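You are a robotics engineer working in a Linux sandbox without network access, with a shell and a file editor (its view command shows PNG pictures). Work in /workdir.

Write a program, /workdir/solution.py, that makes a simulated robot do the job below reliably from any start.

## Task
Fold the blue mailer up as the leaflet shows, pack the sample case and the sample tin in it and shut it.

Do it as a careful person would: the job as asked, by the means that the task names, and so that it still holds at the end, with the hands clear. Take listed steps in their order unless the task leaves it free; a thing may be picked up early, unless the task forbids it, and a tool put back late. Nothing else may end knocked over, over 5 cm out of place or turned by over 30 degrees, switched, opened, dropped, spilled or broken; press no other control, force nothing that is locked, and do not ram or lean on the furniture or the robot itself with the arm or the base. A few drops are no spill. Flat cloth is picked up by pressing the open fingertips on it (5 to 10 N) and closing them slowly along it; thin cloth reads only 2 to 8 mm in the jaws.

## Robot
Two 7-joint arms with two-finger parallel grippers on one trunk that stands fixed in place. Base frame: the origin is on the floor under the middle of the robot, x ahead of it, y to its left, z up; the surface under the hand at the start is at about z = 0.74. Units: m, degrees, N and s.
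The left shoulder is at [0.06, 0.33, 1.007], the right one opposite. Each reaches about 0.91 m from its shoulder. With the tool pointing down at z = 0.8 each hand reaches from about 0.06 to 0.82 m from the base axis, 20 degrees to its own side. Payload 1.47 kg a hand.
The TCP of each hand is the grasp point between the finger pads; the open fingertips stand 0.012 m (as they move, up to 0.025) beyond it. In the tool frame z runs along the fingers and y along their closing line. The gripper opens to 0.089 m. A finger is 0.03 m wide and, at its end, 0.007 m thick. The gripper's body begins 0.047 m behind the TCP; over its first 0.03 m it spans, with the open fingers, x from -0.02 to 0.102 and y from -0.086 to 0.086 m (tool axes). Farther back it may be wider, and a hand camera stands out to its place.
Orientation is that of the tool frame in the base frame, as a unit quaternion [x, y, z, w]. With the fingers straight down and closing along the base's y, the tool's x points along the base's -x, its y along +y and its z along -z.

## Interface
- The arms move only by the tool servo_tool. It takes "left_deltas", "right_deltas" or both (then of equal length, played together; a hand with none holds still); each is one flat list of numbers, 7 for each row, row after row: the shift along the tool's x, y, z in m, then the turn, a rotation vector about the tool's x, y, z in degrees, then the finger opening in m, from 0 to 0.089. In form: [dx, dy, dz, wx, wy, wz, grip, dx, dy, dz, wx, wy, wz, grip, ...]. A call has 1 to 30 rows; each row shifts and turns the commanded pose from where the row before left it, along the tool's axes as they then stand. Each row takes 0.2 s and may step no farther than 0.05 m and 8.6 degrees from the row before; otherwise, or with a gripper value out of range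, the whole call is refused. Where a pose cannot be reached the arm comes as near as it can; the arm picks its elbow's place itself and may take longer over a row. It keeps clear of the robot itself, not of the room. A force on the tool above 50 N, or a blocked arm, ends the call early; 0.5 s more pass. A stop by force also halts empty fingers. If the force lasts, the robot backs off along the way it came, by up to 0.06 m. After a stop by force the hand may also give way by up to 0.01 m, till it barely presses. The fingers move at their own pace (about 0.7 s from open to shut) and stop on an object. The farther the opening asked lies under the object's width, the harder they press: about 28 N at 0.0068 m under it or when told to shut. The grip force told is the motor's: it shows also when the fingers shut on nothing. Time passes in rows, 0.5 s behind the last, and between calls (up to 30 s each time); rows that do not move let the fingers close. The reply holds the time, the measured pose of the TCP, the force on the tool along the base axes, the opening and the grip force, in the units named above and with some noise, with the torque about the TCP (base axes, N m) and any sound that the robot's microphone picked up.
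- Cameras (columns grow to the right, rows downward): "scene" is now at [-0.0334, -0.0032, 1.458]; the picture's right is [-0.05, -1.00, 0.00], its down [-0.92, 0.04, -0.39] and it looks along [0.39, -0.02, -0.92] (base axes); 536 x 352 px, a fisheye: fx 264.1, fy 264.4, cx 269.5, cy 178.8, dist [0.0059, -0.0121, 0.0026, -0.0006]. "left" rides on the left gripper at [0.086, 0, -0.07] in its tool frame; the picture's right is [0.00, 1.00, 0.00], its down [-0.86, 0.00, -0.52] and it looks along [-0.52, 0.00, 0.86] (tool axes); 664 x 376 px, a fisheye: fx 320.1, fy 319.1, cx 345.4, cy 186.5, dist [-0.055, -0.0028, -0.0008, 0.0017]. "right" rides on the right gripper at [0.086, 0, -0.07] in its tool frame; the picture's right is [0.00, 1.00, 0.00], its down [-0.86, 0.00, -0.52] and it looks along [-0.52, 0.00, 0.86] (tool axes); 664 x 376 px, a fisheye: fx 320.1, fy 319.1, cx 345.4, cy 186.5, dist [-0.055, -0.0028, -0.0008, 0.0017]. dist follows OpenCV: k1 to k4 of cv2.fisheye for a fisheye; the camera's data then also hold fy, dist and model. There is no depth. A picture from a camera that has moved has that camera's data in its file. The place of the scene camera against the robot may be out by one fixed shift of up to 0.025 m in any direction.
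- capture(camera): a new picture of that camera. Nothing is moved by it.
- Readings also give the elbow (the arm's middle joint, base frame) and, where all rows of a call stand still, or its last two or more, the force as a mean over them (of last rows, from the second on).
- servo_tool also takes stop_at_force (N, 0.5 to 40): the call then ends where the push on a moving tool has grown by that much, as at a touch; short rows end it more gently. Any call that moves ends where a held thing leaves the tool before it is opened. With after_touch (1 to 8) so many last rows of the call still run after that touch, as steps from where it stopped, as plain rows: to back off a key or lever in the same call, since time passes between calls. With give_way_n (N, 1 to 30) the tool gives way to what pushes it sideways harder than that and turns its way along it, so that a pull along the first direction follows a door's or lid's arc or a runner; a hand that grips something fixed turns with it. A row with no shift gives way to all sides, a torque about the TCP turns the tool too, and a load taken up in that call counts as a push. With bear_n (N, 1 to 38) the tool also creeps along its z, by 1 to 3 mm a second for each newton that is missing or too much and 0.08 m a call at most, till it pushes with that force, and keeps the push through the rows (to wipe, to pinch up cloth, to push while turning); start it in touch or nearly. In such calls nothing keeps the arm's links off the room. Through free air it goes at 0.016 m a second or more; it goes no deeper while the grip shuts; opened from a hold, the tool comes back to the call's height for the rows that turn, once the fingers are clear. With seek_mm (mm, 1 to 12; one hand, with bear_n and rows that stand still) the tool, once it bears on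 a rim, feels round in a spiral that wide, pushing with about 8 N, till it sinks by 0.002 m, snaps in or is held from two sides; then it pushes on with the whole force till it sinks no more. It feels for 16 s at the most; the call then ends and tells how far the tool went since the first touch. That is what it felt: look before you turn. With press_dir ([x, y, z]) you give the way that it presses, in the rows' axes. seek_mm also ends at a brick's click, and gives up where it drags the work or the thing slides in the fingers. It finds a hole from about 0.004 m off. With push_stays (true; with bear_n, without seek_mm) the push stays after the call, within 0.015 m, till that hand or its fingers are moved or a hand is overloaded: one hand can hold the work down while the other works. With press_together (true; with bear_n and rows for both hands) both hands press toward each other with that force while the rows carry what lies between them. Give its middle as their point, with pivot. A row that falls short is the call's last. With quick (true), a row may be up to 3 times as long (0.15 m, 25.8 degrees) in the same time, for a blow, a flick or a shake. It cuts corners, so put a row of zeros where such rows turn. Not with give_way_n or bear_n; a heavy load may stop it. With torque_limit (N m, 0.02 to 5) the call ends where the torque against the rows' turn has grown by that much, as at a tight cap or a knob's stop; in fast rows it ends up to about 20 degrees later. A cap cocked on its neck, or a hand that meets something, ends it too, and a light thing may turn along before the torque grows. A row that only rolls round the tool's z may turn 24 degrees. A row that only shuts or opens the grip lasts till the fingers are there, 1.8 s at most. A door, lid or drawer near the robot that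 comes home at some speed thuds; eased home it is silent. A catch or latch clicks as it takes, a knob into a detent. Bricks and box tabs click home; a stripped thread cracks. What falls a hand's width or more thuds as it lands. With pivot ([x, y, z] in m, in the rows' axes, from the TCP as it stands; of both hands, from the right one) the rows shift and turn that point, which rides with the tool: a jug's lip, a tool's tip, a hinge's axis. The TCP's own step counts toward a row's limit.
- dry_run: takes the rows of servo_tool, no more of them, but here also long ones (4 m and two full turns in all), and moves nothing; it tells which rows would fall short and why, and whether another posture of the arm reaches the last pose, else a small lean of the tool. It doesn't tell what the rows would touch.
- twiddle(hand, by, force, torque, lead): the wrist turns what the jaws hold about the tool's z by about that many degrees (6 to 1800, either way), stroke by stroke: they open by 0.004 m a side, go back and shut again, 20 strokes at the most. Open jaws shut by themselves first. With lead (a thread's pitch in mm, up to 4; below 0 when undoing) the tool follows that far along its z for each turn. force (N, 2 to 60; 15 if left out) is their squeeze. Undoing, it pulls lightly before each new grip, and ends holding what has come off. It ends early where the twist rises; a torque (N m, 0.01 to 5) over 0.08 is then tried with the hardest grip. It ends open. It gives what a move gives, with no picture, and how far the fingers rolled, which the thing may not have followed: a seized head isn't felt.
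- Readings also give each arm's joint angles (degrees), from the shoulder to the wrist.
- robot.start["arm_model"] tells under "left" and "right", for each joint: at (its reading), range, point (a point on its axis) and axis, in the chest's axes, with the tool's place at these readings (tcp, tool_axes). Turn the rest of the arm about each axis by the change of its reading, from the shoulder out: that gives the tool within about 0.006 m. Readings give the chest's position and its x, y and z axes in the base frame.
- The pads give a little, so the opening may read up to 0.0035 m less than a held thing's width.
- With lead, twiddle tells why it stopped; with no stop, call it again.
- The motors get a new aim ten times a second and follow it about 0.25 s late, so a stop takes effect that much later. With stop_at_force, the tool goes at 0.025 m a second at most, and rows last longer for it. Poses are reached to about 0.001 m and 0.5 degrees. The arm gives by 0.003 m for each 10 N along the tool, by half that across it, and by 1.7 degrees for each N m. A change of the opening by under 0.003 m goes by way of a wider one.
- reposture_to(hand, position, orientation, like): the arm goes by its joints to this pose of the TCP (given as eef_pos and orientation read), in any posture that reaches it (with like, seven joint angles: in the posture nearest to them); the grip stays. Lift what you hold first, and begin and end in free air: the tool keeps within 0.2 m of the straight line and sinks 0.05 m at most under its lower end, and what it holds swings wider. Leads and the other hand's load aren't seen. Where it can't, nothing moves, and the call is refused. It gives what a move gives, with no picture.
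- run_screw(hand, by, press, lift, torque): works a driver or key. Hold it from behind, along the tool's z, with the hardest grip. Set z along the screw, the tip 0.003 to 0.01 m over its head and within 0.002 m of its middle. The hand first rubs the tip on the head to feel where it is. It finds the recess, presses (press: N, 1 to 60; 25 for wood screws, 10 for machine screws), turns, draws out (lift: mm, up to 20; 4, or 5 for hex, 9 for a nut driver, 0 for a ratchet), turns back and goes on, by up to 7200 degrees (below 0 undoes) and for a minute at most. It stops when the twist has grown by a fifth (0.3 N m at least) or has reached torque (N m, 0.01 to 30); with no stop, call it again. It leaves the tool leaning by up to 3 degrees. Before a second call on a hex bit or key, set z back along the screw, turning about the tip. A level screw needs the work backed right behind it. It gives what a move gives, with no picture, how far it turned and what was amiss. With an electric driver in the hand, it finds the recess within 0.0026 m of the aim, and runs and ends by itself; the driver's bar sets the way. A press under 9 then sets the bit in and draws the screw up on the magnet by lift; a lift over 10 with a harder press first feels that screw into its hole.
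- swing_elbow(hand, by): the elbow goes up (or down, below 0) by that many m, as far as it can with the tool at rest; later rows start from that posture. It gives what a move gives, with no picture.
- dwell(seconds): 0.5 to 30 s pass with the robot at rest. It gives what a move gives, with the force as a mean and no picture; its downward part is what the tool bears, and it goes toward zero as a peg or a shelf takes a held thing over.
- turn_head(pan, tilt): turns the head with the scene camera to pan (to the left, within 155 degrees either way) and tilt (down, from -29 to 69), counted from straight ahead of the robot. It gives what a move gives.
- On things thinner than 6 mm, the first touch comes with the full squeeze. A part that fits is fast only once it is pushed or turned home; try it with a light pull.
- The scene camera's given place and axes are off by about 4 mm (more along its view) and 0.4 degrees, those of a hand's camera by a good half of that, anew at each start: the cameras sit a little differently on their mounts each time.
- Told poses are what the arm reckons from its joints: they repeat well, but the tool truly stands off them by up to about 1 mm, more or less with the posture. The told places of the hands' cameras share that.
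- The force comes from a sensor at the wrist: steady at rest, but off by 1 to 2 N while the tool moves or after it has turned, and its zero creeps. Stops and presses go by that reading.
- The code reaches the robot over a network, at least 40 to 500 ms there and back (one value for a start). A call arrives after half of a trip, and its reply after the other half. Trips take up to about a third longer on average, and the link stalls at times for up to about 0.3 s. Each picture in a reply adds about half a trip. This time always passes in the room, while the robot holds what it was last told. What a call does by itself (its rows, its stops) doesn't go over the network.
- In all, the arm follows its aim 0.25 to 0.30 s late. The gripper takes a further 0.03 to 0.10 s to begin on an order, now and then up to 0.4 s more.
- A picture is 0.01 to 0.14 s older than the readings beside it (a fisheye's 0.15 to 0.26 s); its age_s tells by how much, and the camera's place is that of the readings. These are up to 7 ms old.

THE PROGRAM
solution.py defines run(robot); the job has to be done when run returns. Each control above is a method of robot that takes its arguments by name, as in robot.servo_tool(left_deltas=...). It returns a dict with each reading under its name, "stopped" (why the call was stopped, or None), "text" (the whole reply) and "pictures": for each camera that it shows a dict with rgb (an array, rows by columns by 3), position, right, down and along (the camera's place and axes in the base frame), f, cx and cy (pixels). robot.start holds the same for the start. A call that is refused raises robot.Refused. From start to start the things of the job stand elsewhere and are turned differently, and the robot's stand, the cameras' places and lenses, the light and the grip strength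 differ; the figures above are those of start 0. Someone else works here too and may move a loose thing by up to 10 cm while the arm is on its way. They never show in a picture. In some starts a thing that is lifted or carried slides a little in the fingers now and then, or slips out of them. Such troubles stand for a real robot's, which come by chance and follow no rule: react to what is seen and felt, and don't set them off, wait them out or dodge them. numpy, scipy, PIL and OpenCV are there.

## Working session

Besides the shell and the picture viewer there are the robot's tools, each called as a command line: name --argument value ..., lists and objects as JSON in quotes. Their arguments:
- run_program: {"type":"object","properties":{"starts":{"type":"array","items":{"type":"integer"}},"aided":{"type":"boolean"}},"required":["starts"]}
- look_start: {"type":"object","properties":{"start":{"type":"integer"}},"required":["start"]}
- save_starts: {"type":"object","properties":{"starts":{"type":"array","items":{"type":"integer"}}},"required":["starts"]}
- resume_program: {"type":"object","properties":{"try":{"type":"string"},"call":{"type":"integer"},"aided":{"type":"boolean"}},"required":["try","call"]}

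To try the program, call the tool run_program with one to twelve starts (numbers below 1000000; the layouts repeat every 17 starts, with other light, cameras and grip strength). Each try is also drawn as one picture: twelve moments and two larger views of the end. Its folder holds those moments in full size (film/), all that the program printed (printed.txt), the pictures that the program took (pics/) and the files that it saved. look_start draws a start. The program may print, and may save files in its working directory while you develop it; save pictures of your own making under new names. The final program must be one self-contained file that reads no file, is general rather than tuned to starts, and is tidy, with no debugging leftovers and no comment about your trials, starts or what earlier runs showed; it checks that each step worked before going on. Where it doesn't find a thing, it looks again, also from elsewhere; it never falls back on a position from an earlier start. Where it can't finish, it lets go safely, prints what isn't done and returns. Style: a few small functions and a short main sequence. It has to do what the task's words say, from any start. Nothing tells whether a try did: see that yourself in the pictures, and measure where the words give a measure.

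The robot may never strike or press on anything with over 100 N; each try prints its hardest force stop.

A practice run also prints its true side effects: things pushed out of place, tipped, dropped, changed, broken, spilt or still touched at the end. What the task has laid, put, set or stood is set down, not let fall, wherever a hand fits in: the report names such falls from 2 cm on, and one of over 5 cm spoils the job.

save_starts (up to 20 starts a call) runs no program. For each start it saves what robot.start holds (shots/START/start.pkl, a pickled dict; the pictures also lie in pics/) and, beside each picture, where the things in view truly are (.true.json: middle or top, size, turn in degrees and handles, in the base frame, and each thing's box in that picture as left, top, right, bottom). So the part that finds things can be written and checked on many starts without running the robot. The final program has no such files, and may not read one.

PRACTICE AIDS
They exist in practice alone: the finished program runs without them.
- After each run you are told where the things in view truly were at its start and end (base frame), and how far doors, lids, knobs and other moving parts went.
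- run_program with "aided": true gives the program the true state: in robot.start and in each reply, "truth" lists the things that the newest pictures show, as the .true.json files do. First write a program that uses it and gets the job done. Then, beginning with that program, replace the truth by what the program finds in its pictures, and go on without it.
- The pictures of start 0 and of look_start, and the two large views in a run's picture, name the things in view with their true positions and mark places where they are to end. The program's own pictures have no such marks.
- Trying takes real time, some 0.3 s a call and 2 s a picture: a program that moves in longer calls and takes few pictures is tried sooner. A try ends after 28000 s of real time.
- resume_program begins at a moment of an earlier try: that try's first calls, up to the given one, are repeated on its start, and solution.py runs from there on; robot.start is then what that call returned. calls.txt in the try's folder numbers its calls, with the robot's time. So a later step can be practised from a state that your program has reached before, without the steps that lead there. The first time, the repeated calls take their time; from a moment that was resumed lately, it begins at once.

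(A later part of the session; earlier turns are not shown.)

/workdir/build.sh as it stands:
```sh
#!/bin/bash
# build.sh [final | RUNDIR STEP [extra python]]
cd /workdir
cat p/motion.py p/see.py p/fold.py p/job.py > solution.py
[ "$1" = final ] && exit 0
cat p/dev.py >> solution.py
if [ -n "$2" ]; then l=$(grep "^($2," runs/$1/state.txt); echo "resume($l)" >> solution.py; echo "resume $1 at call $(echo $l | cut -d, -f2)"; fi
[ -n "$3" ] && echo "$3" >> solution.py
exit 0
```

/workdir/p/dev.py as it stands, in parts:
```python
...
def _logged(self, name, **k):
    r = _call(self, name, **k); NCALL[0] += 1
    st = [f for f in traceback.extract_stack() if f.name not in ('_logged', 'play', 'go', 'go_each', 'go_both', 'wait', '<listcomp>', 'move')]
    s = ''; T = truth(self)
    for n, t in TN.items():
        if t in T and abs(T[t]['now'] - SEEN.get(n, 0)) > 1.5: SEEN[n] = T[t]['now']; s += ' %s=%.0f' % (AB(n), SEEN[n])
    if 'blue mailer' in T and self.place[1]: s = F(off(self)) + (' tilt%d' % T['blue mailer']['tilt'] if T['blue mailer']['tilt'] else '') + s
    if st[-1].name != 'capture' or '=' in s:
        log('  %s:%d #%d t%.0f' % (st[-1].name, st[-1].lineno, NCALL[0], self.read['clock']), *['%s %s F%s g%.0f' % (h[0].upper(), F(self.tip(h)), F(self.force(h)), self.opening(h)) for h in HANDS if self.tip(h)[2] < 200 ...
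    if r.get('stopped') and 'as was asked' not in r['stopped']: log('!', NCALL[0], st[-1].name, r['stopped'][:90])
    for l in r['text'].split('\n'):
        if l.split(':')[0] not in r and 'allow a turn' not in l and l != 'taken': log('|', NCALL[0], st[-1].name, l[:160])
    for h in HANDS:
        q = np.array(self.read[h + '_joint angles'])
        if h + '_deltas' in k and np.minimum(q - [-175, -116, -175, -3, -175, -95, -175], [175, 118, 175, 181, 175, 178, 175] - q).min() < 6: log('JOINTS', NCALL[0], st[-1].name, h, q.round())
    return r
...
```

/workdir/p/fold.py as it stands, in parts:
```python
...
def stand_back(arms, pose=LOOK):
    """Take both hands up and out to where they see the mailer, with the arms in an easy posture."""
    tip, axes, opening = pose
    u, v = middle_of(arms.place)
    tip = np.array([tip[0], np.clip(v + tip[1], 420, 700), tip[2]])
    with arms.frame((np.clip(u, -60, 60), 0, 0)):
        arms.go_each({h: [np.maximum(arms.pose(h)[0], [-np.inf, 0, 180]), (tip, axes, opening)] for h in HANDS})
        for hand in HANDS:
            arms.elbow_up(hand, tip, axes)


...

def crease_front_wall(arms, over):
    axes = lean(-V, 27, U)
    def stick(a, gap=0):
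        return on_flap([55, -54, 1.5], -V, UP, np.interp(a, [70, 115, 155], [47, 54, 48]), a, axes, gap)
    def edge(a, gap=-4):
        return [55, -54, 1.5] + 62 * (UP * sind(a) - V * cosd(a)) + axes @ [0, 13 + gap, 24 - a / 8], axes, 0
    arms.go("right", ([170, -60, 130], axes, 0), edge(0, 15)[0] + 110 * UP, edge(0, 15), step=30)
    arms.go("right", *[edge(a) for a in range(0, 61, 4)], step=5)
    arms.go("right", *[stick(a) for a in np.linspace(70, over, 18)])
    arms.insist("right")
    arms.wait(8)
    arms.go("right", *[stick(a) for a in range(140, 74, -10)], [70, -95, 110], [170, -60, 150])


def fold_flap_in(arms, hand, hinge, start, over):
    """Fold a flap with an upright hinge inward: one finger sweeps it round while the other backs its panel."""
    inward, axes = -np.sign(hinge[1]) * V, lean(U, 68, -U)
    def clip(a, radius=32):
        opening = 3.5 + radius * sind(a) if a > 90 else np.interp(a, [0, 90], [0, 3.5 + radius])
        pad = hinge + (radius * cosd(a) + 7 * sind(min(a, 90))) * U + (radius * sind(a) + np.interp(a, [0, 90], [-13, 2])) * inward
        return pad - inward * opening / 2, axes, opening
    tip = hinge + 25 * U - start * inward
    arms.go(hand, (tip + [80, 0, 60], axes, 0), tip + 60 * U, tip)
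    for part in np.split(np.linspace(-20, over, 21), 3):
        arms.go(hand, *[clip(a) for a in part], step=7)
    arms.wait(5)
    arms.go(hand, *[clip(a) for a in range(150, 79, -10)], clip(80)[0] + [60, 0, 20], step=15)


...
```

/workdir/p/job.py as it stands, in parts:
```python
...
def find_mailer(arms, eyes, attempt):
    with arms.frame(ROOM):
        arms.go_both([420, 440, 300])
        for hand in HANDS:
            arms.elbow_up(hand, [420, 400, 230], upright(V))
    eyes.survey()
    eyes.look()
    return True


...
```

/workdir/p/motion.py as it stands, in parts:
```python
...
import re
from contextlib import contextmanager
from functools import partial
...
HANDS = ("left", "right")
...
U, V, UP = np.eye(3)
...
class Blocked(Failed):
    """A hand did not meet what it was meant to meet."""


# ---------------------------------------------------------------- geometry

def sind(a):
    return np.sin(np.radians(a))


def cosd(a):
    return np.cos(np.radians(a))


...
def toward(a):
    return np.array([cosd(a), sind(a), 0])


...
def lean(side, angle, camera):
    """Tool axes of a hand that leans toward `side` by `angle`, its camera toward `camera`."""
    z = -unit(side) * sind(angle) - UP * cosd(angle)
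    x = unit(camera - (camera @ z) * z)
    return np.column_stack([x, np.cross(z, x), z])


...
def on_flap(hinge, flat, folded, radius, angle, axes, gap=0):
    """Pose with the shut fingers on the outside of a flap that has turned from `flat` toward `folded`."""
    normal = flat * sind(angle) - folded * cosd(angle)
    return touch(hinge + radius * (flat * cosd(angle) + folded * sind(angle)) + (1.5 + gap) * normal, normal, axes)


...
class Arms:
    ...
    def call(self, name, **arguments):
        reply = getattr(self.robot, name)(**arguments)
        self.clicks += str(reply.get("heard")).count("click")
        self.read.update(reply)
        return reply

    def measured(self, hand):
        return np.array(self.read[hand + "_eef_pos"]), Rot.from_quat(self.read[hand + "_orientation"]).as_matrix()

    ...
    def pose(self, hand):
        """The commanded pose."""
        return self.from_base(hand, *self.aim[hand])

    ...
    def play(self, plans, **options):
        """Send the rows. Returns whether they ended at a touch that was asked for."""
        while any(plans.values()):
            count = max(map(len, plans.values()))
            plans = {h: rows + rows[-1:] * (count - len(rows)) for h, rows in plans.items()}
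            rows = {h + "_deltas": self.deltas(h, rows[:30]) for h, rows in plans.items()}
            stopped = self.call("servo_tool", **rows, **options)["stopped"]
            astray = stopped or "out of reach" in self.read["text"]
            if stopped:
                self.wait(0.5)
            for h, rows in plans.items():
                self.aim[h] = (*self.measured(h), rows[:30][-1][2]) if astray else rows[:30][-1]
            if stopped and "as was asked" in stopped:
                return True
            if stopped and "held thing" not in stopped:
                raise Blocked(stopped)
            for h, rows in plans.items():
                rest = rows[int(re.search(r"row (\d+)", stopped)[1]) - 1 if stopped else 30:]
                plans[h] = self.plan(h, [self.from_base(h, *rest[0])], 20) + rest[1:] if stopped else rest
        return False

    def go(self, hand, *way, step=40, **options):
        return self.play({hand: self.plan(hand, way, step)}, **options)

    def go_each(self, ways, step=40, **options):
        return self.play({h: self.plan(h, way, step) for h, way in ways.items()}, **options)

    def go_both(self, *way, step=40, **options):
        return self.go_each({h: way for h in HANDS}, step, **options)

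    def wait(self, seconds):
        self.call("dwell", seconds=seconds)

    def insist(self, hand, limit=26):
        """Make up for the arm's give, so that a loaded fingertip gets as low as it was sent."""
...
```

```bash
cd /workdir && python3 - <<'E'
s=open('p/fold.py').read()
old=s[s.index('def crease_front_wall'):s.index('def fold_flap_in')]
new='''def crease_front_wall(arms, over):
    square, axes = lean(-V, 27, U), lean(-V, 27, toward(22))
    aside = ([140, -25, 150], lean(-V, 12, toward(22)), 0)
    def stick(a, gap=0):
        return on_flap([62, -54, 1.5], -V, UP, np.interp(a, [70, 115, 155], [47, 54, 48]), a, axes, gap)
    def edge(a, gap=-4):
        return [62, -54, 1.5] + 62 * (UP * sind(a) - V * cosd(a)) + square @ [0, 16.5 + gap, 24 - a / 8], axes, 0
    arms.go("right", aside, (edge(0, 15)[0] + 110 * UP, axes, 0), edge(0, 15), step=30)
    arms.go("right", *[edge(a) for a in range(0, 61, 4)], step=5)
    arms.go("right", *[stick(a) for a in np.linspace(70, over, 18)])
    arms.insist("right")
    arms.wait(8)
    arms.go("right", *[stick(a) for a in range(140, 74, -10)], [80, -95, 110], aside)


'''
s=s.replace(old,new)
s=s.replace('''        arms.go_each({h: [np.maximum(arms.pose(h)[0], [-np.inf, 0, 180]), (tip, axes, opening)] for h in HANDS})
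''','''        with suppress(OutOfReach):
            arms.go_each({h: [np.maximum(arms.pose(h)[0], [-np.inf, 0, 180]), (tip, axes, opening)] for h in HANDS})
''')
open('p/fold.py','w').write(s)
s=open('p/motion.py').read()
s=s.replace('from contextlib import contextmanager','from contextlib import contextmanager, suppress')
s=s.replace('''meant to meet."""
''','''meant to meet."""


class OutOfReach(Blocked):
    """An arm could not follow."""
''')
old=s[s.index('            stopped = self.call("servo_tool"'):s.index('            for h, rows in plans.items():\n                rest')]
new='''            stopped = self.call("servo_tool", **rows, **options)["stopped"]
            short = "out of reach" in self.read["text"]
            if stopped:
                self.wait(0.5)
            for h, rows in plans.items():
                self.aim[h] = (*self.measured(h), rows[:30][-1][2]) if stopped or short else rows[:30][-1]
            if stopped and "as was asked" in stopped:
                return True
            if stopped and "held thing" not in stopped:
                raise Blocked(stopped)
            if short:
                raise OutOfReach("a pose is out of reach")
'''
s=s.replace(old,new)
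open('p/motion.py','w').write(s)
s=open('p/dev.py').read()
s=s.replace("if l.split(':')[0] not in r and 'allow a turn' not in l and l != 'taken'","if not l.startswith(('left_', 'right_', 'clock', 'chest', 'head', 'taken', 'heard', 'stopped')) and 'allow a turn' not in l")
open('p/dev.py','w').write(s)
s=open('p/job.py').read()
s=s.replace('''        arms.go_both([420, 440, 300])
''','''        with suppress(OutOfReach):
            arms.go_both([420, 440, 300])
''')
open('p/job.py','w').write(s)
E
python3 mock.py 9 4 5 2>&1 | cut -c1-200
```

```text
MOCK call 2 find_mailer:820 short 0 hands 494 table 279 ('left', [-29, -18, 14, 121, 4, 77, 163]) ('right', [19, -20, -28, 120, -9, 77, 175])
MOCK call 73 fold_front_wall:880 crease_front_wall:606 short 0 hands 59 table -33
MOCK call 74 fold_front_wall:880 crease_front_wall:607 short 0 hands 48 table -31
MOCK call 75 fold_front_wall:880 crease_front_wall:608 short 0 hands 11 table 16
MOCK call 77 fold_front_wall:880 crease_front_wall:611 short 0 hands 11 table 16
MOCK call 90 fold_ear:897 fold_flap_in:622 short 0 hands 137 table 10 ('right', [46, 35, -47, 144, 95, 92, -168])
MOCK call 91 fold_ear:897 fold_flap_in:624 short 0 hands 119 table 10 ('right', [42, 40, -46, 135, 95, 94, -163])
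MOCK call 164 lock_side:918 roll_side:650 short 0 hands 10 table 16
MOCK call 222 pack:952 short 0 hands 302 table 22 ('right', [30, 10, -6, 124, 1, 46, -157])
The mailer is folded, packed and shut.
mock ok 9 260 calls 871 s
MOCK call 2 find_mailer:820 short 0 hands 468 table 291 ('left', [-15, -17, 2, 120, 0, 77, 166]) ('right', [4, -18, -15, 120, -5, 77, 171])
MOCK call 72 fold_front_wall:880 crease_front_wall:606 short 0 hands 59 table -33
MOCK call 73 fold_front_wall:880 crease_front_wall:607 short 0 hands 48 table -31
MOCK call 74 fold_front_wall:880 crease_front_wall:608 short 0 hands 11 table 16
MOCK call 76 fold_front_wall:880 crease_front_wall:611 short 0 hands 11 table 16
MOCK call 89 fold_ear:897 fold_flap_in:622 short 0 hands 137 table 10 ('right', [25, 30, -27, 138, 89, 81, -165])
MOCK call 90 fold_ear:897 fold_flap_in:624 short 0 hands 119 table 10 ('right', [23, 36, -27, 127, 88, 83, -160])
MOCK call 111 fold_ear:897 fold_flap_in:622 short 0 hands 137 table 10 ('left', [28, 31, -30, 138, 90, 83, -165])
MOCK call 112 fold_ear:897 fold_flap_in:624 short 0 hands 119 table 10 ('left', [25, 36, -29, 127, 89, 85, -160])
MOCK call 163 lock_side:918 roll_side:650 short 0 hands 10 table 16
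The mailer is folded, packed and shut.
mock ok 4 259 calls 868 s
MOCK call 1 find_mailer:820 short 0 hands 495 table 310 ('left', [-41, -19, 24, 120, 8, 77, 160]) ('right', [-19, -17, 5, 121, 1, 77, 165])
MOCK call 56 fold_front_wall:880 crease_front_wall:606 short 1 hands 59 table -33 ('right', [91, 34, -54, 144, -57, -9, 175])
MOCK call 57 fold_front_wall:880 crease_front_wall:607 short 0 hands 48 table -31 ('right', [73, 15, -40, 141, -50, 8, 155])
MOCK call 58 fold_front_wall:880 crease_front_wall:608 short 0 hands 11 table 16
MOCK call 60 fold_front_wall:880 crease_front_wall:611 short 0 hands 11 table 16
MOCK call 67 fold_ear:897 fold_flap_in:622 short 0 hands 137 table 10 ('right', [13, 31, -15, 133, 86, 76, -162])
MOCK call 141 lock_side:918 roll_side:650 short 0 hands 10 table 16
The mailer is folded, packed and shut.
mock ok 5 236 calls 776 s
```

```bash
cd /workdir && for s in 5 4; do sed -n '/STEP 6/,$p' runs/032_start$s/log.txt | cut -c1-170 | tail -14; done; sed -i 's/on_flap(\[62, -54/on_flap([66, -54/; s/return \[62, -54, 1.5\] + 62/return [66, -54, 1.5] + 62/' p/fold.py; python3 mock.py 9 | grep front
```

```text
  press:237 #141 t260 L 44,28,4 F2,-2,22 g53 | -1,0,-0 
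  crease_front_wall:598 #144 t266 L 44,29,4 F1,-0,21 g52 R 56,-130,-33 F-0,-0,-1 g0 | -1,0,-0 
  crease_front_wall:599 #145 t271 L 44,29,5 F1,-0,21 g52 R 56,-86,36 F-0,-3,-3 g0 | -0,2,0 front=62 
  crease_front_wall:600 #146 t275 L 45,30,5 F1,1,20 g52 R 55,-11,32 F2,-6,12 g0 | -0,2,1 front=144 lfe=-18 rfe=-18 
  insist:228 #147 t276 L 45,30,5 F1,1,20 g52 R 55,-9,28 F2,-4,17 g0 | -0,2,1 front=149 lfe=-34 rfe=-34 
  insist:228 #148 t277 L 45,30,5 F1,0,20 g52 R 55,-6,25 F1,1,14 g0 | -0,2,1 front=154 lfe=-54 rfe=-54 
  crease_front_wall:602 #149 t286 L 45,30,5 F1,0,20 g52 R 54,-8,21 F-0,1,9 g0 | -0,2,1 front=158 lfe=-67 rfe=-67 
  crease_front_wall:603 #150 t289 L 44,30,5 F1,0,20 g52 R 170,-61,151 F-0,-1,-1 g0 | -0,2,0 front=94 lfe=-37 rfe=-37 
  stand_back:536 #151 t290 L 45,581,29 F-2,1,6 g50 R 171,497,178 F-0,-0,-1 g0 |  
! 151 stand_back stopped in row 3 (left hand): the held thing left the tool; the commanded pose is now the 
  stand_back:536 #152 t291 L 48,576,21 F0,1,0 g50 R 170,498,178 F0,-0,-1 g0 |  
  stand_back:536 #153 t298 |  
EXC Refused('give rows for one hand, or as many for the one as for the other')
  stand_back:536 #154 t300 |  
  press:237 #145 t294 L 42,29,3 F1,-1,22 g52 | -1,1,-0 
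  crease_front_wall:598 #148 t301 L 42,29,3 F1,-1,22 g52 R 56,-131,-33 F0,1,0 g0 | -1,1,-0 
  crease_front_wall:599 #149 t305 L 42,30,3 F1,0,22 g51 R 57,-88,36 F1,-2,-3 g0 | -0,2,0 front=60 
  crease_front_wall:600 #150 t310 L 42,30,3 F1,1,21 g51 R 55,-11,31 F4,-2,17 g0 | -0,2,1 front=145 lfe=-20 rfe=-20 
  insist:228 #151 t311 L 42,30,3 F0,1,21 g51 R 55,-9,26 F3,-0,20 g0 | -0,2,1 front=151 lfe=-41 rfe=-41 
  crease_front_wall:602 #152 t319 L 42,30,3 F0,1,21 g51 R 54,-10,22 F1,1,10 g0 | -0,2,1 front=154 lfe=-56 rfe=-56 
  crease_front_wall:603 #153 t323 L 41,30,3 F1,1,21 g51 R 171,-61,150 F1,0,0 g0 | -0,2,0 front=92 lfe=-30 rfe=-30 
  stand_back:536 #154 t324 L 43,427,29 F-3,2,6 g50 R 171,342,176 F-0,0,1 g0 |  back=88 
! 154 stand_back stopped in row 3 (left hand): the held thing left the tool; the commanded pose is now the 
  stand_back:536 #155 t325 L 45,424,25 F-2,0,1 g50 R 171,343,176 F1,0,0 g0 |  
  stand_back:536 #156 t332 |  
EXC Refused('give rows for one hand, or as many for the one as for the other')
  stand_back:536 #157 t334 |  
  elbow_up:261 #158 t335 |  
MOCK call 73 fold_front_wall:880 crease_front_wall:606 short 0 hands 63 table -33
MOCK call 74 fold_front_wall:880 crease_front_wall:607 short 0 hands 52 table -31
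```

```bash
cd /workdir && ./build.sh
```

```text
(no output)
```

run_program --starts '[9,5,0,11]' --aided true

```text
start 9: the program ran to its end; ended at 420 s after 201 calls; force stops 0; side effects: none; picture: runs/034_start9/film.png
truly, at the start (base frame, m): blue mailer middle [0.477, -0.093, 0.741], turned 29.0 degrees; sample case middle [0.497, -0.286, 0.749], turned -118.0 degrees; blue mailer inside top [0.475, -0.089, 0.743], turned 29.0 degrees; sample tin middle [0.492, 0.232, 0.749], turned 134.0 degrees; blue mailer front wall middle [0.517, -0.167, 0.741], turned to 0.0 degrees (shut 90.0, open 0.0); blue mailer left front ear middle [0.417, -0.221, 0.741], turned to -0.0 degrees (shut 90.0, open 0.0); blue mailer right front ear middle [0.617, -0.112, 0.741], turned to -0.0 degrees (shut 90.0, open 0.0); blue mailer left outer wall middle [0.367, -0.152, 0.741], turned to -0.0 degrees (shut 90.0, open 0.0); blue mailer left wall top middle [0.336, -0.169, 0.741], turned to 0.0 degrees (shut 90.0, open 0.0); blue mailer right outer wall middle [0.586, -0.033, 0.741], turned to -0.0 degrees (shut 90.0, open 0.0); blue mailer left inner wall middle [0.306, -0.186, 0.741], turned to 0.0 degrees (shut 90.0, open 0.0); blue mailer tuck flap middle [0.357, 0.127, 0.741], turned to -0.0 degrees (shut 90.0, open 0.0); blue mailer lid middle [0.395, 0.056, 0.741], turned to -0.0 degrees (shut 90.0, open 0.0); leaflet middle [0.818, -0.109, 0.873], turned -93.0 degrees; blue mailer right wall top middle [0.617, -0.016, 0.741], turned to 0.0 degrees (shut 90.0, open 0.0); blue mailer right lid wing middle [0.488, 0.107, 0.741], turned to 0.0 degrees (shut 90.0, open 0.0)
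truly, at the end (base frame, m): blue mailer middle [0.353, 0.0, 0.742], turned -89.0 degrees; sample case middle [0.497, -0.48, 0.749], turned -117.0 degrees; blue mailer inside top [0.357, 0.0, 0.743], turned -89.0 degrees; sample tin middle [0.491, 0.482, 0.749], turned 134.0 degrees; blue mailer left lid wing middle [0.433, 0.106, 0.851], turned to 15.5 degrees (shut 90.0, open 0.0); blue mailer right lid wing middle [0.436, -0.103, 0.851], turned to 18.4 degrees (shut 90.0, open 0.0); blue mailer right inner wall middle [0.356, -0.194, 0.741], turned to -0.0 degrees (shut 90.0, open 0.0); blue mailer left inner wall middle [0.35, 0.194, 0.742], turned to -0.0 degrees (shut 90.0, open 0.0); blue mailer left back ear middle [0.42, 0.111, 0.771], turned to -35.4 degrees (shut 90.0, open 0.0); blue mailer right back ear middle [0.421, -0.11, 0.771], turned to -28.0 degrees (shut 90.0, open 0.0); blue mailer left wall top middle [0.35, 0.16, 0.742], turned to 0.0 degrees (shut 90.0, open 0.0); blue mailer right wall top middle [0.355, -0.16, 0.741], turned to 0.0 degrees (shut 90.0, open 0.0); blue mailer tuck flap middle [0.487, 0.002, 0.911], turned to 0.0 degrees (shut 90.0, open 0.0); blue mailer left outer wall middle [0.351, 0.125, 0.742], turned to 0.1 degrees (shut 90.0, open 0.0); blue mailer right outer wall middle [0.355, -0.125, 0.742], turned to -0.0 degrees (shut 90.0, open 0.0); blue mailer lid middle [0.44, 0.002, 0.847], turned to -34.8 degrees (shut 90.0, open 0.0)
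truly, parts that move: blue mailer front wall turns from 90 (shut) to 0 (open) degrees: 0 at the start, 0 to 1.3 on the way, 1.2 at the end; blue mailer left front ear turns from 90 (shut) to 0 (open) degrees: -0 at the start, -0 to 0.1 on the way, 0.1 at the end; blue mailer right front ear turns from 90 (shut) to 0 (open) degrees: -0 at the start, -0 to 0.1 on the way, 0 at the end; blue mailer left outer wall turns from 90 (shut) to 0 (open) degrees: -0 at the start, -0 to 0.7 on the way, 0.1 at the end; blue mailer left wall top turns from 90 (shut) to 0 (open) degrees: 0 at the start, 0 to 0 on the way, 0 at the end; blue mailer right outer wall turns from 90 (shut) to 0 (open) degrees: -0 at the start, -0 to 0.5 on the way, -0 at the end; blue mailer left inner wall turns from 90 (shut) to 0 (open) degrees: 0 at the start, 0 to 0 on the way, -0 at the end; blue mailer tuck flap turns from 90 (shut) to 0 (open) degrees: -0 at the start, -0 to 0.1 on the way, 0 at the end
Could not 6: dev stop. Not done: 6; 7; 8; 9; 10; 11; 12; 13; 14; 15; 16; 17; 18; 19; 20; 21; 22.

start 5: the program ran to its end; ended at 907 s after 470 calls; force stops 0; side effects: none; picture: runs/034_start5/film.png
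truly, at the start (base frame, m): blue mailer middle [0.574, -0.057, 0.741], turned -73.0 degrees; sample case middle [0.767, -0.424, 0.749], turned -123.0 degrees; blue mailer inside top [0.578, -0.056, 0.743], turned -73.0 degrees; sample tin middle [0.767, 0.364, 0.749], turned -154.0 degrees
truly, at the end (base frame, m): blue mailer middle [0.546, 0.013, 0.741], turned -86.0 degrees; sample case middle [0.619, -0.479, 0.749], turned -120.0 degrees; blue mailer inside top [0.55, 0.013, 0.743], turned -86.0 degrees; sample tin middle [0.621, 0.479, 0.749], turned -154.0 degrees; blue mailer left inner wall middle [0.535, 0.176, 0.812], turned to 18.7 degrees (shut 90.0, open 0.0); blue mailer left lid wing middle [0.621, 0.122, 0.85], turned to 15.4 degrees (shut 90.0, open 0.0); blue mailer right lid wing middle [0.633, -0.086, 0.851], turned to 17.7 degrees (shut 90.0, open 0.0); blue mailer left wall top middle [0.537, 0.158, 0.784], turned to 1.0 degrees (shut 90.0, open 0.0); blue mailer right wall top middle [0.551, -0.077, 0.806], turned to 69.4 degrees (shut 90.0, open 0.0); blue mailer left outer wall middle [0.538, 0.131, 0.761], turned to 39.1 degrees (shut 90.0, open 0.0); blue mailer right outer wall middle [0.551, -0.08, 0.773], turned to 89.9 degrees (shut 90.0, open 0.0); blue mailer right inner wall middle [0.551, -0.073, 0.776], turned to 108.9 degrees (shut 90.0, open 0.0); blue mailer right front ear middle [0.52, -0.079, 0.772], turned to 89.5 degrees (shut 90.0, open 0.0); blue mailer left back ear middle [0.571, 0.107, 0.772], turned to 83.8 degrees (shut 90.0, open 0.0); blue mailer right back ear middle [0.582, -0.075, 0.772], turned to 89.5 degrees (shut 90.0, open 0.0); blue mailer left front ear middle [0.509, 0.104, 0.772], turned to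 83.0 degrees (shut 90.0, open 0.0)
truly, parts that move: blue mailer right front ear turns from 90 (shut) to 0 (open) degrees: -0 at the start, -62.9 to 155.2 on the way, 89.5 at the end; blue mailer right inner wall turns from 90 (shut) to 0 (open) degrees: 0 at the start, 0 to 109.8 on the way, 108.9 at the end; blue mailer right wall top turns from 90 (shut) to 0 (open) degrees: 0 at the start, -0.8 to 98.4 on the way, 69.4 at the end; blue mailer right outer wall turns from 90 (shut) to 0 (open) degrees: -0 at the start, -0.1 to 90.4 on the way, 89.9 at the end; blue mailer left inner wall turns from 90 (shut) to 0 (open) degrees: 0 at the start, 0 to 44.3 on the way, 18.7 at the end; blue mailer left wall top turns from 90 (shut) to 0 (open) degrees: 0 at the start, -0.9 to 12 on the way, 1 at the end; blue mailer front wall turns from 90 (shut) to 0 (open) degrees: -0 at the start, -0 to 156.3 on the way, 88.2 at the end; blue mailer left back ear turns from 90 (shut) to 0 (open) degrees: 0 at the start, -68.1 to 157.3 on the way, 83.8 at the end
Could not 14: dev stop. Not done: 14; 15; 16; 17; 18; 19; 20; 21; 22.

start 0: the program ran to its end; ended at 1106 s after 522 calls; force stops 0; side effects: none; picture: runs/034_start0/film.png
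truly, at the start (base frame, m): blue mailer middle [0.565, -0.143, 0.741], turned -103.0 degrees; sample case middle [0.688, -0.37, 0.749], turned -36.0 degrees; blue mailer inside top [0.569, -0.144, 0.743], turned -103.0 degrees; sample tin middle [0.654, 0.193, 0.749], turned 126.0 degrees; blue mailer right inner wall middle [0.522, -0.332, 0.741], turned to 0.0 degrees (shut 90.0, open 0.0); blue mailer right wall top middle [0.53, -0.299, 0.741], turned to 0.0 degrees (shut 90.0, open 0.0); blue mailer right outer wall middle [0.537, -0.265, 0.741], turned to -0.0 degrees (shut 90.0, open 0.0); blue mailer right back ear middle [0.622, -0.273, 0.741], turned to 0.0 degrees (shut 90.0, open 0.0); blue mailer right lid wing middle [0.707, -0.283, 0.741], turned to 0.0 degrees (shut 90.0, open 0.0); blue mailer right front ear middle [0.458, -0.235, 0.741], turned to -0.0 degrees (shut 90.0, open 0.0); blue mailer back wall middle [0.649, -0.162, 0.741], turned to -0.0 degrees (shut 90.0, open 0.0); blue mailer lid middle [0.73, -0.181, 0.741], turned to -0.0 degrees (shut 90.0, open 0.0); blue mailer front wall middle [0.482, -0.124, 0.741], turned to 0.0 degrees (shut 90.0, open 0.0); blue mailer tuck flap middle [0.809, -0.198, 0.741], turned to -0.0 degrees (shut 90.0, open 0.0); blue mailer left back ear middle [0.672, -0.051, 0.741], turned to 0.0 degrees (shut 90.0, open 0.0); blue mailer left outer wall middle [0.593, -0.021, 0.741], turned to -0.0 degrees (shut 90.0, open 0.0)
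truly, at the end (base frame, m): blue mailer middle [0.628, -0.014, 0.823], turned -97.0 degrees; sample case middle [0.621, -0.48, 0.749], turned -36.0 degrees; blue mailer inside top [0.626, -0.014, 0.82], turned -97.0 degrees; sample tin middle [0.619, 0.48, 0.749], turned 126.0 degrees; blue mailer right outer wall middle [0.64, -0.11, 0.802], turned to 89.6 degrees (shut 90.0, open 0.0); blue mailer right inner wall middle [0.64, -0.103, 0.802], turned to 86.6 degrees (shut 90.0, open 0.0); blue mailer left outer wall middle [0.661, 0.076, 0.802], turned to 89.6 degrees (shut 90.0, open 0.0); blue mailer left inner wall middle [0.66, 0.069, 0.802], turned to 86.7 degrees (shut 90.0, open 0.0); blue mailer right lid wing middle [0.68, -0.098, 0.764], turned to 101.4 degrees (shut 90.0, open 0.0); blue mailer front wall middle [0.688, -0.021, 0.842], turned to 87.4 degrees (shut 90.0, open 0.0); blue mailer left lid wing middle [0.698, 0.056, 0.765], turned to 99.6 degrees (shut 90.0, open 0.0); blue mailer lid middle [0.689, -0.021, 0.742], turned to 42.3 degrees (shut 90.0, open 0.0); blue mailer tuck flap middle [0.765, -0.03, 0.755], turned to 28.5 degrees (shut 90.0, open 0.0)
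truly, parts that move: blue mailer right inner wall turns from 90 (shut) to 0 (open) degrees: 0 at the start, 0 to 109.2 on the way, 86.6 at the end; blue mailer right wall top turns from 90 (shut) to 0 (open) degrees: 0 at the start, -0.4 to 95.6 on the way, 92.8 at the end; blue mailer right outer wall turns from 90 (shut) to 0 (open) degrees: -0 at the start, -0.1 to 90.5 on the way, 89.6 at the end; blue mailer right back ear turns from 90 (shut) to 0 (open) degrees: 0 at the start, -63.7 to 155.8 on the way, 89.5 at the end; blue mailer right lid wing turns from 90 (shut) to 0 (open) degrees: 0 at the start, 0 to 172 on the way, 101.4 at the end; blue mailer right front ear turns from 90 (shut) to 0 (open) degrees: -0 at the start, -61.3 to 157.7 on the way, 89.5 at the end; blue mailer back wall turns from 90 (shut) to 0 (open) degrees: -0 at the start, -0 to 156.6 on the way, 91.2 at the end; blue mailer lid turns from 90 (shut) to 0 (open) degrees: -0 at the start, -63.3 to 75.4 on the way, 42.3 at the end
Could not 18: dev stop. Not done: 18; 19; 20; 21; 22.

start 11: the program ran to its end; ended at 898 s after 472 calls; force stops 0; side effects: none; picture: runs/034_start11/film.png
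truly, at the start (base frame, m): blue mailer middle [0.451, -0.105, 0.741], turned -95.0 degrees; sample case middle [0.595, -0.343, 0.749], turned 97.0 degrees; blue mailer inside top [0.455, -0.105, 0.743], turned -95.0 degrees; sample tin middle [0.409, 0.274, 0.749], turned -132.0 degrees; blue mailer left inner wall middle [0.467, 0.088, 0.741], turned to 0.0 degrees (shut 90.0, open 0.0); blue mailer left wall top middle [0.464, 0.054, 0.741], turned to 0.0 degrees (shut 90.0, open 0.0); blue mailer left outer wall middle [0.461, 0.02, 0.741], turned to -0.0 degrees (shut 90.0, open 0.0); blue mailer right outer wall middle [0.441, -0.23, 0.741], turned to -0.0 degrees (shut 90.0, open 0.0); blue mailer right front ear middle [0.358, -0.211, 0.741], turned to -0.0 degrees (shut 90.0, open 0.0); blue mailer left front ear middle [0.377, 0.015, 0.741], turned to -0.0 degrees (shut 90.0, open 0.0); blue mailer right wall top middle [0.438, -0.264, 0.741], turned to 0.0 degrees (shut 90.0, open 0.0); blue mailer right inner wall middle [0.435, -0.298, 0.741], turned to 0.0 degrees (shut 90.0, open 0.0); blue mailer left back ear middle [0.544, 0.001, 0.741], turned to 0.0 degrees (shut 90.0, open 0.0); blue mailer right back ear middle [0.526, -0.225, 0.741], turned to 0.0 degrees (shut 90.0, open 0.0); blue mailer front wall middle [0.366, -0.098, 0.741], turned to 0.0 degrees (shut 90.0, open 0.0); blue mailer back wall middle [0.537, -0.112, 0.741], turned to -0.0 degrees (shut 90.0, open 0.0)
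truly, at the end (base frame, m): blue mailer middle [0.523, 0.004, 0.741], turned -89.0 degrees; sample case middle [0.596, -0.48, 0.749], turned 96.0 degrees; blue mailer inside top [0.527, 0.004, 0.743], turned -89.0 degrees; sample tin middle [0.442, 0.482, 0.749], turned -132.0 degrees; blue mailer left inner wall middle [0.519, 0.174, 0.804], turned to 20.2 degrees (shut 90.0, open 0.0); blue mailer left lid wing middle [0.606, 0.11, 0.85], turned to 15.4 degrees (shut 90.0, open 0.0); blue mailer right lid wing middle [0.61, -0.098, 0.851], turned to 18.6 degrees (shut 90.0, open 0.0); blue mailer left wall top middle [0.52, 0.153, 0.777], turned to 0.9 degrees (shut 90.0, open 0.0); blue mailer right wall top middle [0.526, -0.086, 0.806], turned to 69.4 degrees (shut 90.0, open 0.0); blue mailer left outer wall middle [0.521, 0.124, 0.758], turned to 32.2 degrees (shut 90.0, open 0.0); blue mailer left back ear middle [0.554, 0.098, 0.773], turned to 80.3 degrees (shut 90.0, open 0.0); blue mailer right outer wall middle [0.526, -0.09, 0.773], turned to 89.8 degrees (shut 90.0, open 0.0); blue mailer left front ear middle [0.489, 0.097, 0.773], turned to 78.7 degrees (shut 90.0, open 0.0); blue mailer right inner wall middle [0.526, -0.083, 0.776], turned to 109.0 degrees (shut 90.0, open 0.0); blue mailer right back ear middle [0.558, -0.086, 0.773], turned to 89.5 degrees (shut 90.0, open 0.0); blue mailer right front ear middle [0.494, -0.087, 0.773], turned to 89.5 degrees (shut 90.0, open 0.0)
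truly, parts that move: blue mailer left inner wall turns from 90 (shut) to 0 (open) degrees: 0 at the start, 0 to 47.3 on the way, 20.2 at the end; blue mailer left wall top turns from 90 (shut) to 0 (open) degrees: 0 at the start, -0.6 to 10.6 on the way, 0.9 at the end; blue mailer left outer wall turns from 90 (shut) to 0 (open) degrees: -0 at the start, -0.1 to 78.5 on the way, 32.2 at the end; blue mailer right outer wall turns from 90 (shut) to 0 (open) degrees: -0 at the start, -0.1 to 90.4 on the way, 89.8 at the end; blue mailer right front ear turns from 90 (shut) to 0 (open) degrees: -0 at the start, -60.4 to 159 on the way, 89.5 at the end; blue mailer left front ear turns from 90 (shut) to 0 (open) degrees: -0 at the start, -60.4 to 156.5 on the way, 78.7 at the end; blue mailer right wall top turns from 90 (shut) to 0 (open) degrees: 0 at the start, -0.4 to 99 on the way, 69.4 at the end; blue mailer right inner wall turns from 90 (shut) to 0 (open) degrees: 0 at the start, 0 to 110 on the way, 109 at the end
Could not 14: dev stop. Not done: 14; 15; 16; 17; 18; 19; 20; 21; 22.
```

```bash
cd /workdir; for d in runs/034_*; do echo == $d; sed -n '/STEP 6/,$p' $d/log.txt | grep -v "^  " | grep -v "held thing" | cut -c1-170; done
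```

```text
== runs/034_start0
STEP 6 fold up the front wall 0 #111 t219
LOOK #137 1,500,-0 bad0.000 2s front=93 lfe=-32 rfe=-19 ERR -1.4,-1.4,-0.1 rfe+15
OVERRIDE
STEP 7 slide the mailer back from the table's edge 0 #137 t279
LOOK #148 -1,528,-0 bad0.001 1s  ERR -1.2,-0.8,-0.1 
STEP 8 fold in the right front ear 0 #148 t303
LOOK #173 -1,528,0 bad0.000 1s front=85 rfe=97 ERR -0.6,-0.7,0.1 rfe+4
STEP 9 fold in the right back ear 0 #173 t356
LOOK #199 -1,526,-2 bad0.000 1s rbe=91 ERR -0.2,-1.3,0.1 lfe+4 rfe+4
STEP 10 fold in the left front ear 0 #199 t409
LOOK #221 1,528,-3 bad0.000 1s front=90 lfe=97 ERR -1.1,-0.7,-0.1 lfe+5 rfe+7
STEP 11 fold in the left back ear 0 #221 t458
LOOK #244 2,527,-3 bad0.000 2s lbe=94 ERR -1.0,-1.0,0.0 lfe+5 rfe+8
STEP 12 raise the left side wall 0 #244 t507
LOOK #272 3,525,-4 bad0.000 1s lo=-4 li=8 ERR -1.0,-1.2,0.1 lfe+7 lo-4 li+8 rbe+6 rfe+20
OVERRIDE
STEP 12 raise the left side wall 1 #272 t568
LOOK #297 4,525,-4 bad0.000 2s lo=41 li=25 ERR -0.9,-1.4,0.0 lt-4 li+4
STEP 13 raise the right side wall 0 #297 t624
LOOK #324 3,524,-4 bad0.000 2s front=86 ro=40 ri=22 ERR -1.0,-1.3,0.1 lfe+5 li+6 rfe-12
STEP 14 lock the right side wall 0 #324 t683
LOOK #358 0,527,-5 bad0.000 2s lo=30 rbe=91 rfe=90 ro=88 rt=90 ri=90 ERR -1.4,-1.5,-0.3 lfe+16 li+5 ri+4
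STEP 15 lock the left side wall 0 #358 t748
LOOK #389 2,525,-5 bad0.000 2s lbe=90 lfe=96 lo=90 lt=90 li=90 ERR -1.1,0.1,-0.2 lfe+7 li+4 ri+4
STEP 16 fold in the left wing 0 #389 t804
LOOK #413 -2,524,-2 bad0.004 2s lid=-4 lw=95 ERR 0.1,-0.1,-0.4 lfe+7 lw-5 ri+4
STEP 17 fold in the right wing 0 #413 t858
LOOK #438 -0,520,-4 bad0.028 2s lid=5 rw=180 ERR 0.6,-2.1,-1.3 tuck-5 lfe+7 lw-5 rw+160
OVERRIDE
STEP 17 fold in the right wing 1 #438 t914
LOOK #461 2,516,-7 bad0.008 2s lid=7 rw=22 ERR -0.6,-1.2,0.4 lid+4
STEP 17 fold in the right wing 2 #461 t965
LOOK #486 1,514,-6 bad0.014 2s lid=2 lw=97 rw=98 ERR -0.4,-1.8,0.4 lid+4 rw-4
STEP 18 fold the tuck flap 0 #486 t1020
LOOK #498 11,619,-5 bad0.311 2s back=135 front=92 lid=-123 tuck=105 lbe=101 lfe=104 lw=78 lo=107 rbe=102 rfe=101 rw=65 ro=102 ERR 3.1,53.7,1.5 back+43 front+5 lid-165 tuc
OVERRIDE
STEP 18 fold the tuck flap 1 #498 t1048
LOOK #510 14,647,-6 bad0.194 2s back=157 lid=-115 tuck=138 lbe=107 lw=76 rbe=110 rw=75 ERR 8.3,90.3,0.3 back+66 lid-157 tuck+109 lbe+18 lw-24 lo+4 rbe+19 rw-27
OVERRIDE
STEP 18 fold the tuck flap 2 #510 t1076
LOOK #521 14,647,-6 bad0.188 2s back=159 lid=-114 tuck=154 lbe=112 lw=77 lo=95 rbe=111 rw=69 ERR 8.1,90.5,0.4 back+68 lid-157 tuck+126 lbe+22 lw-23 lo+5 rbe+20 rw-32 ro+4
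OVERRIDE
STEP 18 fold the tuck flap 3 #521 t1103
== runs/034_start11
STEP 6 fold up the front wall 0 #113 t223
LOOK #138 0,406,1 bad0.001 2s front=92 lfe=-17 rfe=-25 ERR -0.1,0.7,-0.0 lfe+15 rfe+8
OVERRIDE
STEP 7 slide the mailer back from the table's edge 0 #138 t282
LOOK #151 0,529,0 bad0.001 1s  ERR 0.4,0.8,-0.0 back-5
STEP 8 fold in the right front ear 0 #151 t307
LOOK #174 0,529,1 bad0.000 1s rfe=102 ERR 0.4,0.7,0.2 lfe+4 rfe+9
OVERRIDE
STEP 9 fold in the right back ear 0 #174 t355
LOOK #199 -1,527,0 bad0.000 1s rbe=97 ERR 0.1,0.3,0.1 lfe+4 rbe+6
STEP 10 fold in the left front ear 0 #199 t406
LOOK #224 -1,529,-0 bad0.000 1s lfe=99 ERR 0.1,0.6,-0.0 lfe+9 rbe+8 rfe+7
OVERRIDE
STEP 11 fold in the left back ear 0 #224 t458
LOOK #246 -1,528,-0 bad0.000 1s lbe=95 ERR -0.2,0.4,-0.2 
STEP 12 raise the left side wall 0 #246 t508
LOOK #275 -1,527,-0 bad0.000 2s lo=40 li=24 ERR -0.1,0.4,-0.1 rbe+4
STEP 13 raise the right side wall 0 #275 t567
LOOK #302 -2,526,0 bad0.000 1s ro=38 ri=25 ERR 0.4,0.8,-0.1 lbe+4 lfe+9 ri+4
STEP 14 lock the right side wall 0 #302 t623
LOOK #362 -3,526,0 bad0.000 2s lo=31 rbe=90 rfe=90 ro=90 rt=90 ri=90 ERR -0.2,0.8,0.2 lbe+12 lfe+13 rt+20 ri-19
OVERRIDE
STEP 14 lock the right side wall 1 #362 t718
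LOOK #417 -3,525,1 bad0.000 1s rbe=90 rfe=90 ro=90 rt=90 ri=90 ERR 0.0,0.7,0.1 rt+20 ri-19
OVERRIDE
STEP 14 lock the right side wall 2 #417 t807
LOOK #471 -4,525,1 bad0.000 1s rbe=90 rfe=90 ro=90 rt=90 ri=90 ERR 0.1,1.2,-0.0 rt+21 ri-19
OVERRIDE
STEP 14 lock the right side wall 3 #471 t895
== runs/034_start5
STEP 6 fold up the front wall 0 #119 t226
JOINTS 131 crease_front_wall right [ 92.  35. -57. 144. -59. -12. 176.]
LOOK #146 2,556,2 bad0.000 2s front=92 lfe=-33 rfe=-29 ERR 1.2,-0.1,0.1 rfe+5
STEP 7 slide the mailer back from the table's edge 0 #146 t289
STEP 8 fold in the right front ear 0 #146 t289
LOOK #170 2,557,3 bad0.000 1s rfe=99 ERR 1.0,0.2,0.2 rfe+8
STEP 9 fold in the right back ear 0 #170 t340
LOOK #196 2,556,2 bad0.000 1s rbe=95 ERR 1.0,0.2,0.1 rbe+4 rfe+7
STEP 10 fold in the left front ear 0 #196 t394
LOOK #220 2,555,2 bad0.000 1s lfe=94 ERR 1.4,0.0,0.1 rbe+4 rfe+8
STEP 11 fold in the left back ear 0 #220 t446
LOOK #245 2,554,2 bad0.000 1s lbe=92 ERR 1.5,0.2,0.2 lt+4 rbe+5 rfe+8
STEP 12 raise the left side wall 0 #245 t499
LOOK #272 1,554,2 bad0.000 1s lo=41 li=19 ERR 1.4,-0.2,0.1 rbe+5 rfe+7
STEP 13 raise the right side wall 0 #272 t557
LOOK #299 1,553,2 bad0.000 2s ro=41 ri=23 ERR 0.8,0.1,0.1 lfe+4 rbe+4 rfe+7 ri+4
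STEP 14 lock the right side wall 0 #299 t615
LOOK #356 -8,548,3 bad0.000 1s rbe=90 rfe=86 ro=90 rt=90 ri=90 ERR 1.0,-0.1,0.2 lbe+6 lfe+12 rfe-4 rt+20 ri-19
OVERRIDE
STEP 14 lock the right side wall 1 #356 t712
LOOK #411 -10,547,3 bad0.000 1s rbe=90 rfe=90 ro=90 rt=90 ri=90 ERR 1.3,0.2,-0.0 rt+20 ri-19
OVERRIDE
STEP 14 lock the right side wall 2 #411 t806
LOOK #469 -13,545,4 bad0.000 1s rbe=90 rfe=90 ro=90 rt=90 ri=90 ERR 0.4,-0.3,0.1 rt+21 ri-19
OVERRIDE
STEP 14 lock the right side wall 3 #469 t904
== runs/034_start9
STEP 6 fold up the front wall 0 #138 t292
| 150 crease_front_wall right hand out of reach, approached as far as the arm can: row 19 (row 19: the arm would meet the robot's body; short by 0.026 m and 0.0 degrees)
JOINTS 150 crease_front_wall right [ 12. -21.  62. 170. -32.  14. 174.]
EXC OutOfReach('a pose is out of reach')
LOOK #159 2,353,1 bad0.000 1s  ERR 1.7,-0.5,0.1 
STEP 6 fold up the front wall 1 #159 t334
| 171 crease_front_wall right hand out of reach, approached as far as the arm can: row 19 (row 19: the arm would meet the robot's body; short by 0.027 m and 0.0 degrees)
JOINTS 171 crease_front_wall right [ 12. -21.  62. 170. -31.  14. 173.]
EXC OutOfReach('a pose is out of reach')
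LOOK #180 2,353,1 bad0.000 1s  ERR 1.6,-0.1,0.1 front+4
STEP 6 fold up the front wall 2 #180 t377
| 191 crease_front_wall right hand out of reach, approached as far as the arm can: row 19 (row 19: the arm would meet the robot's body; short by 0.024 m and 0.0 degrees)
JOINTS 191 crease_front_wall right [  9. -20.  65. 169. -33.  14. 175.]
EXC OutOfReach('a pose is out of reach')
LOOK #200 2,353,1 bad0.000 1s  ERR 1.9,0.1,0.1 front+4
STEP 6 fold up the front wall 3 #200 t416
```

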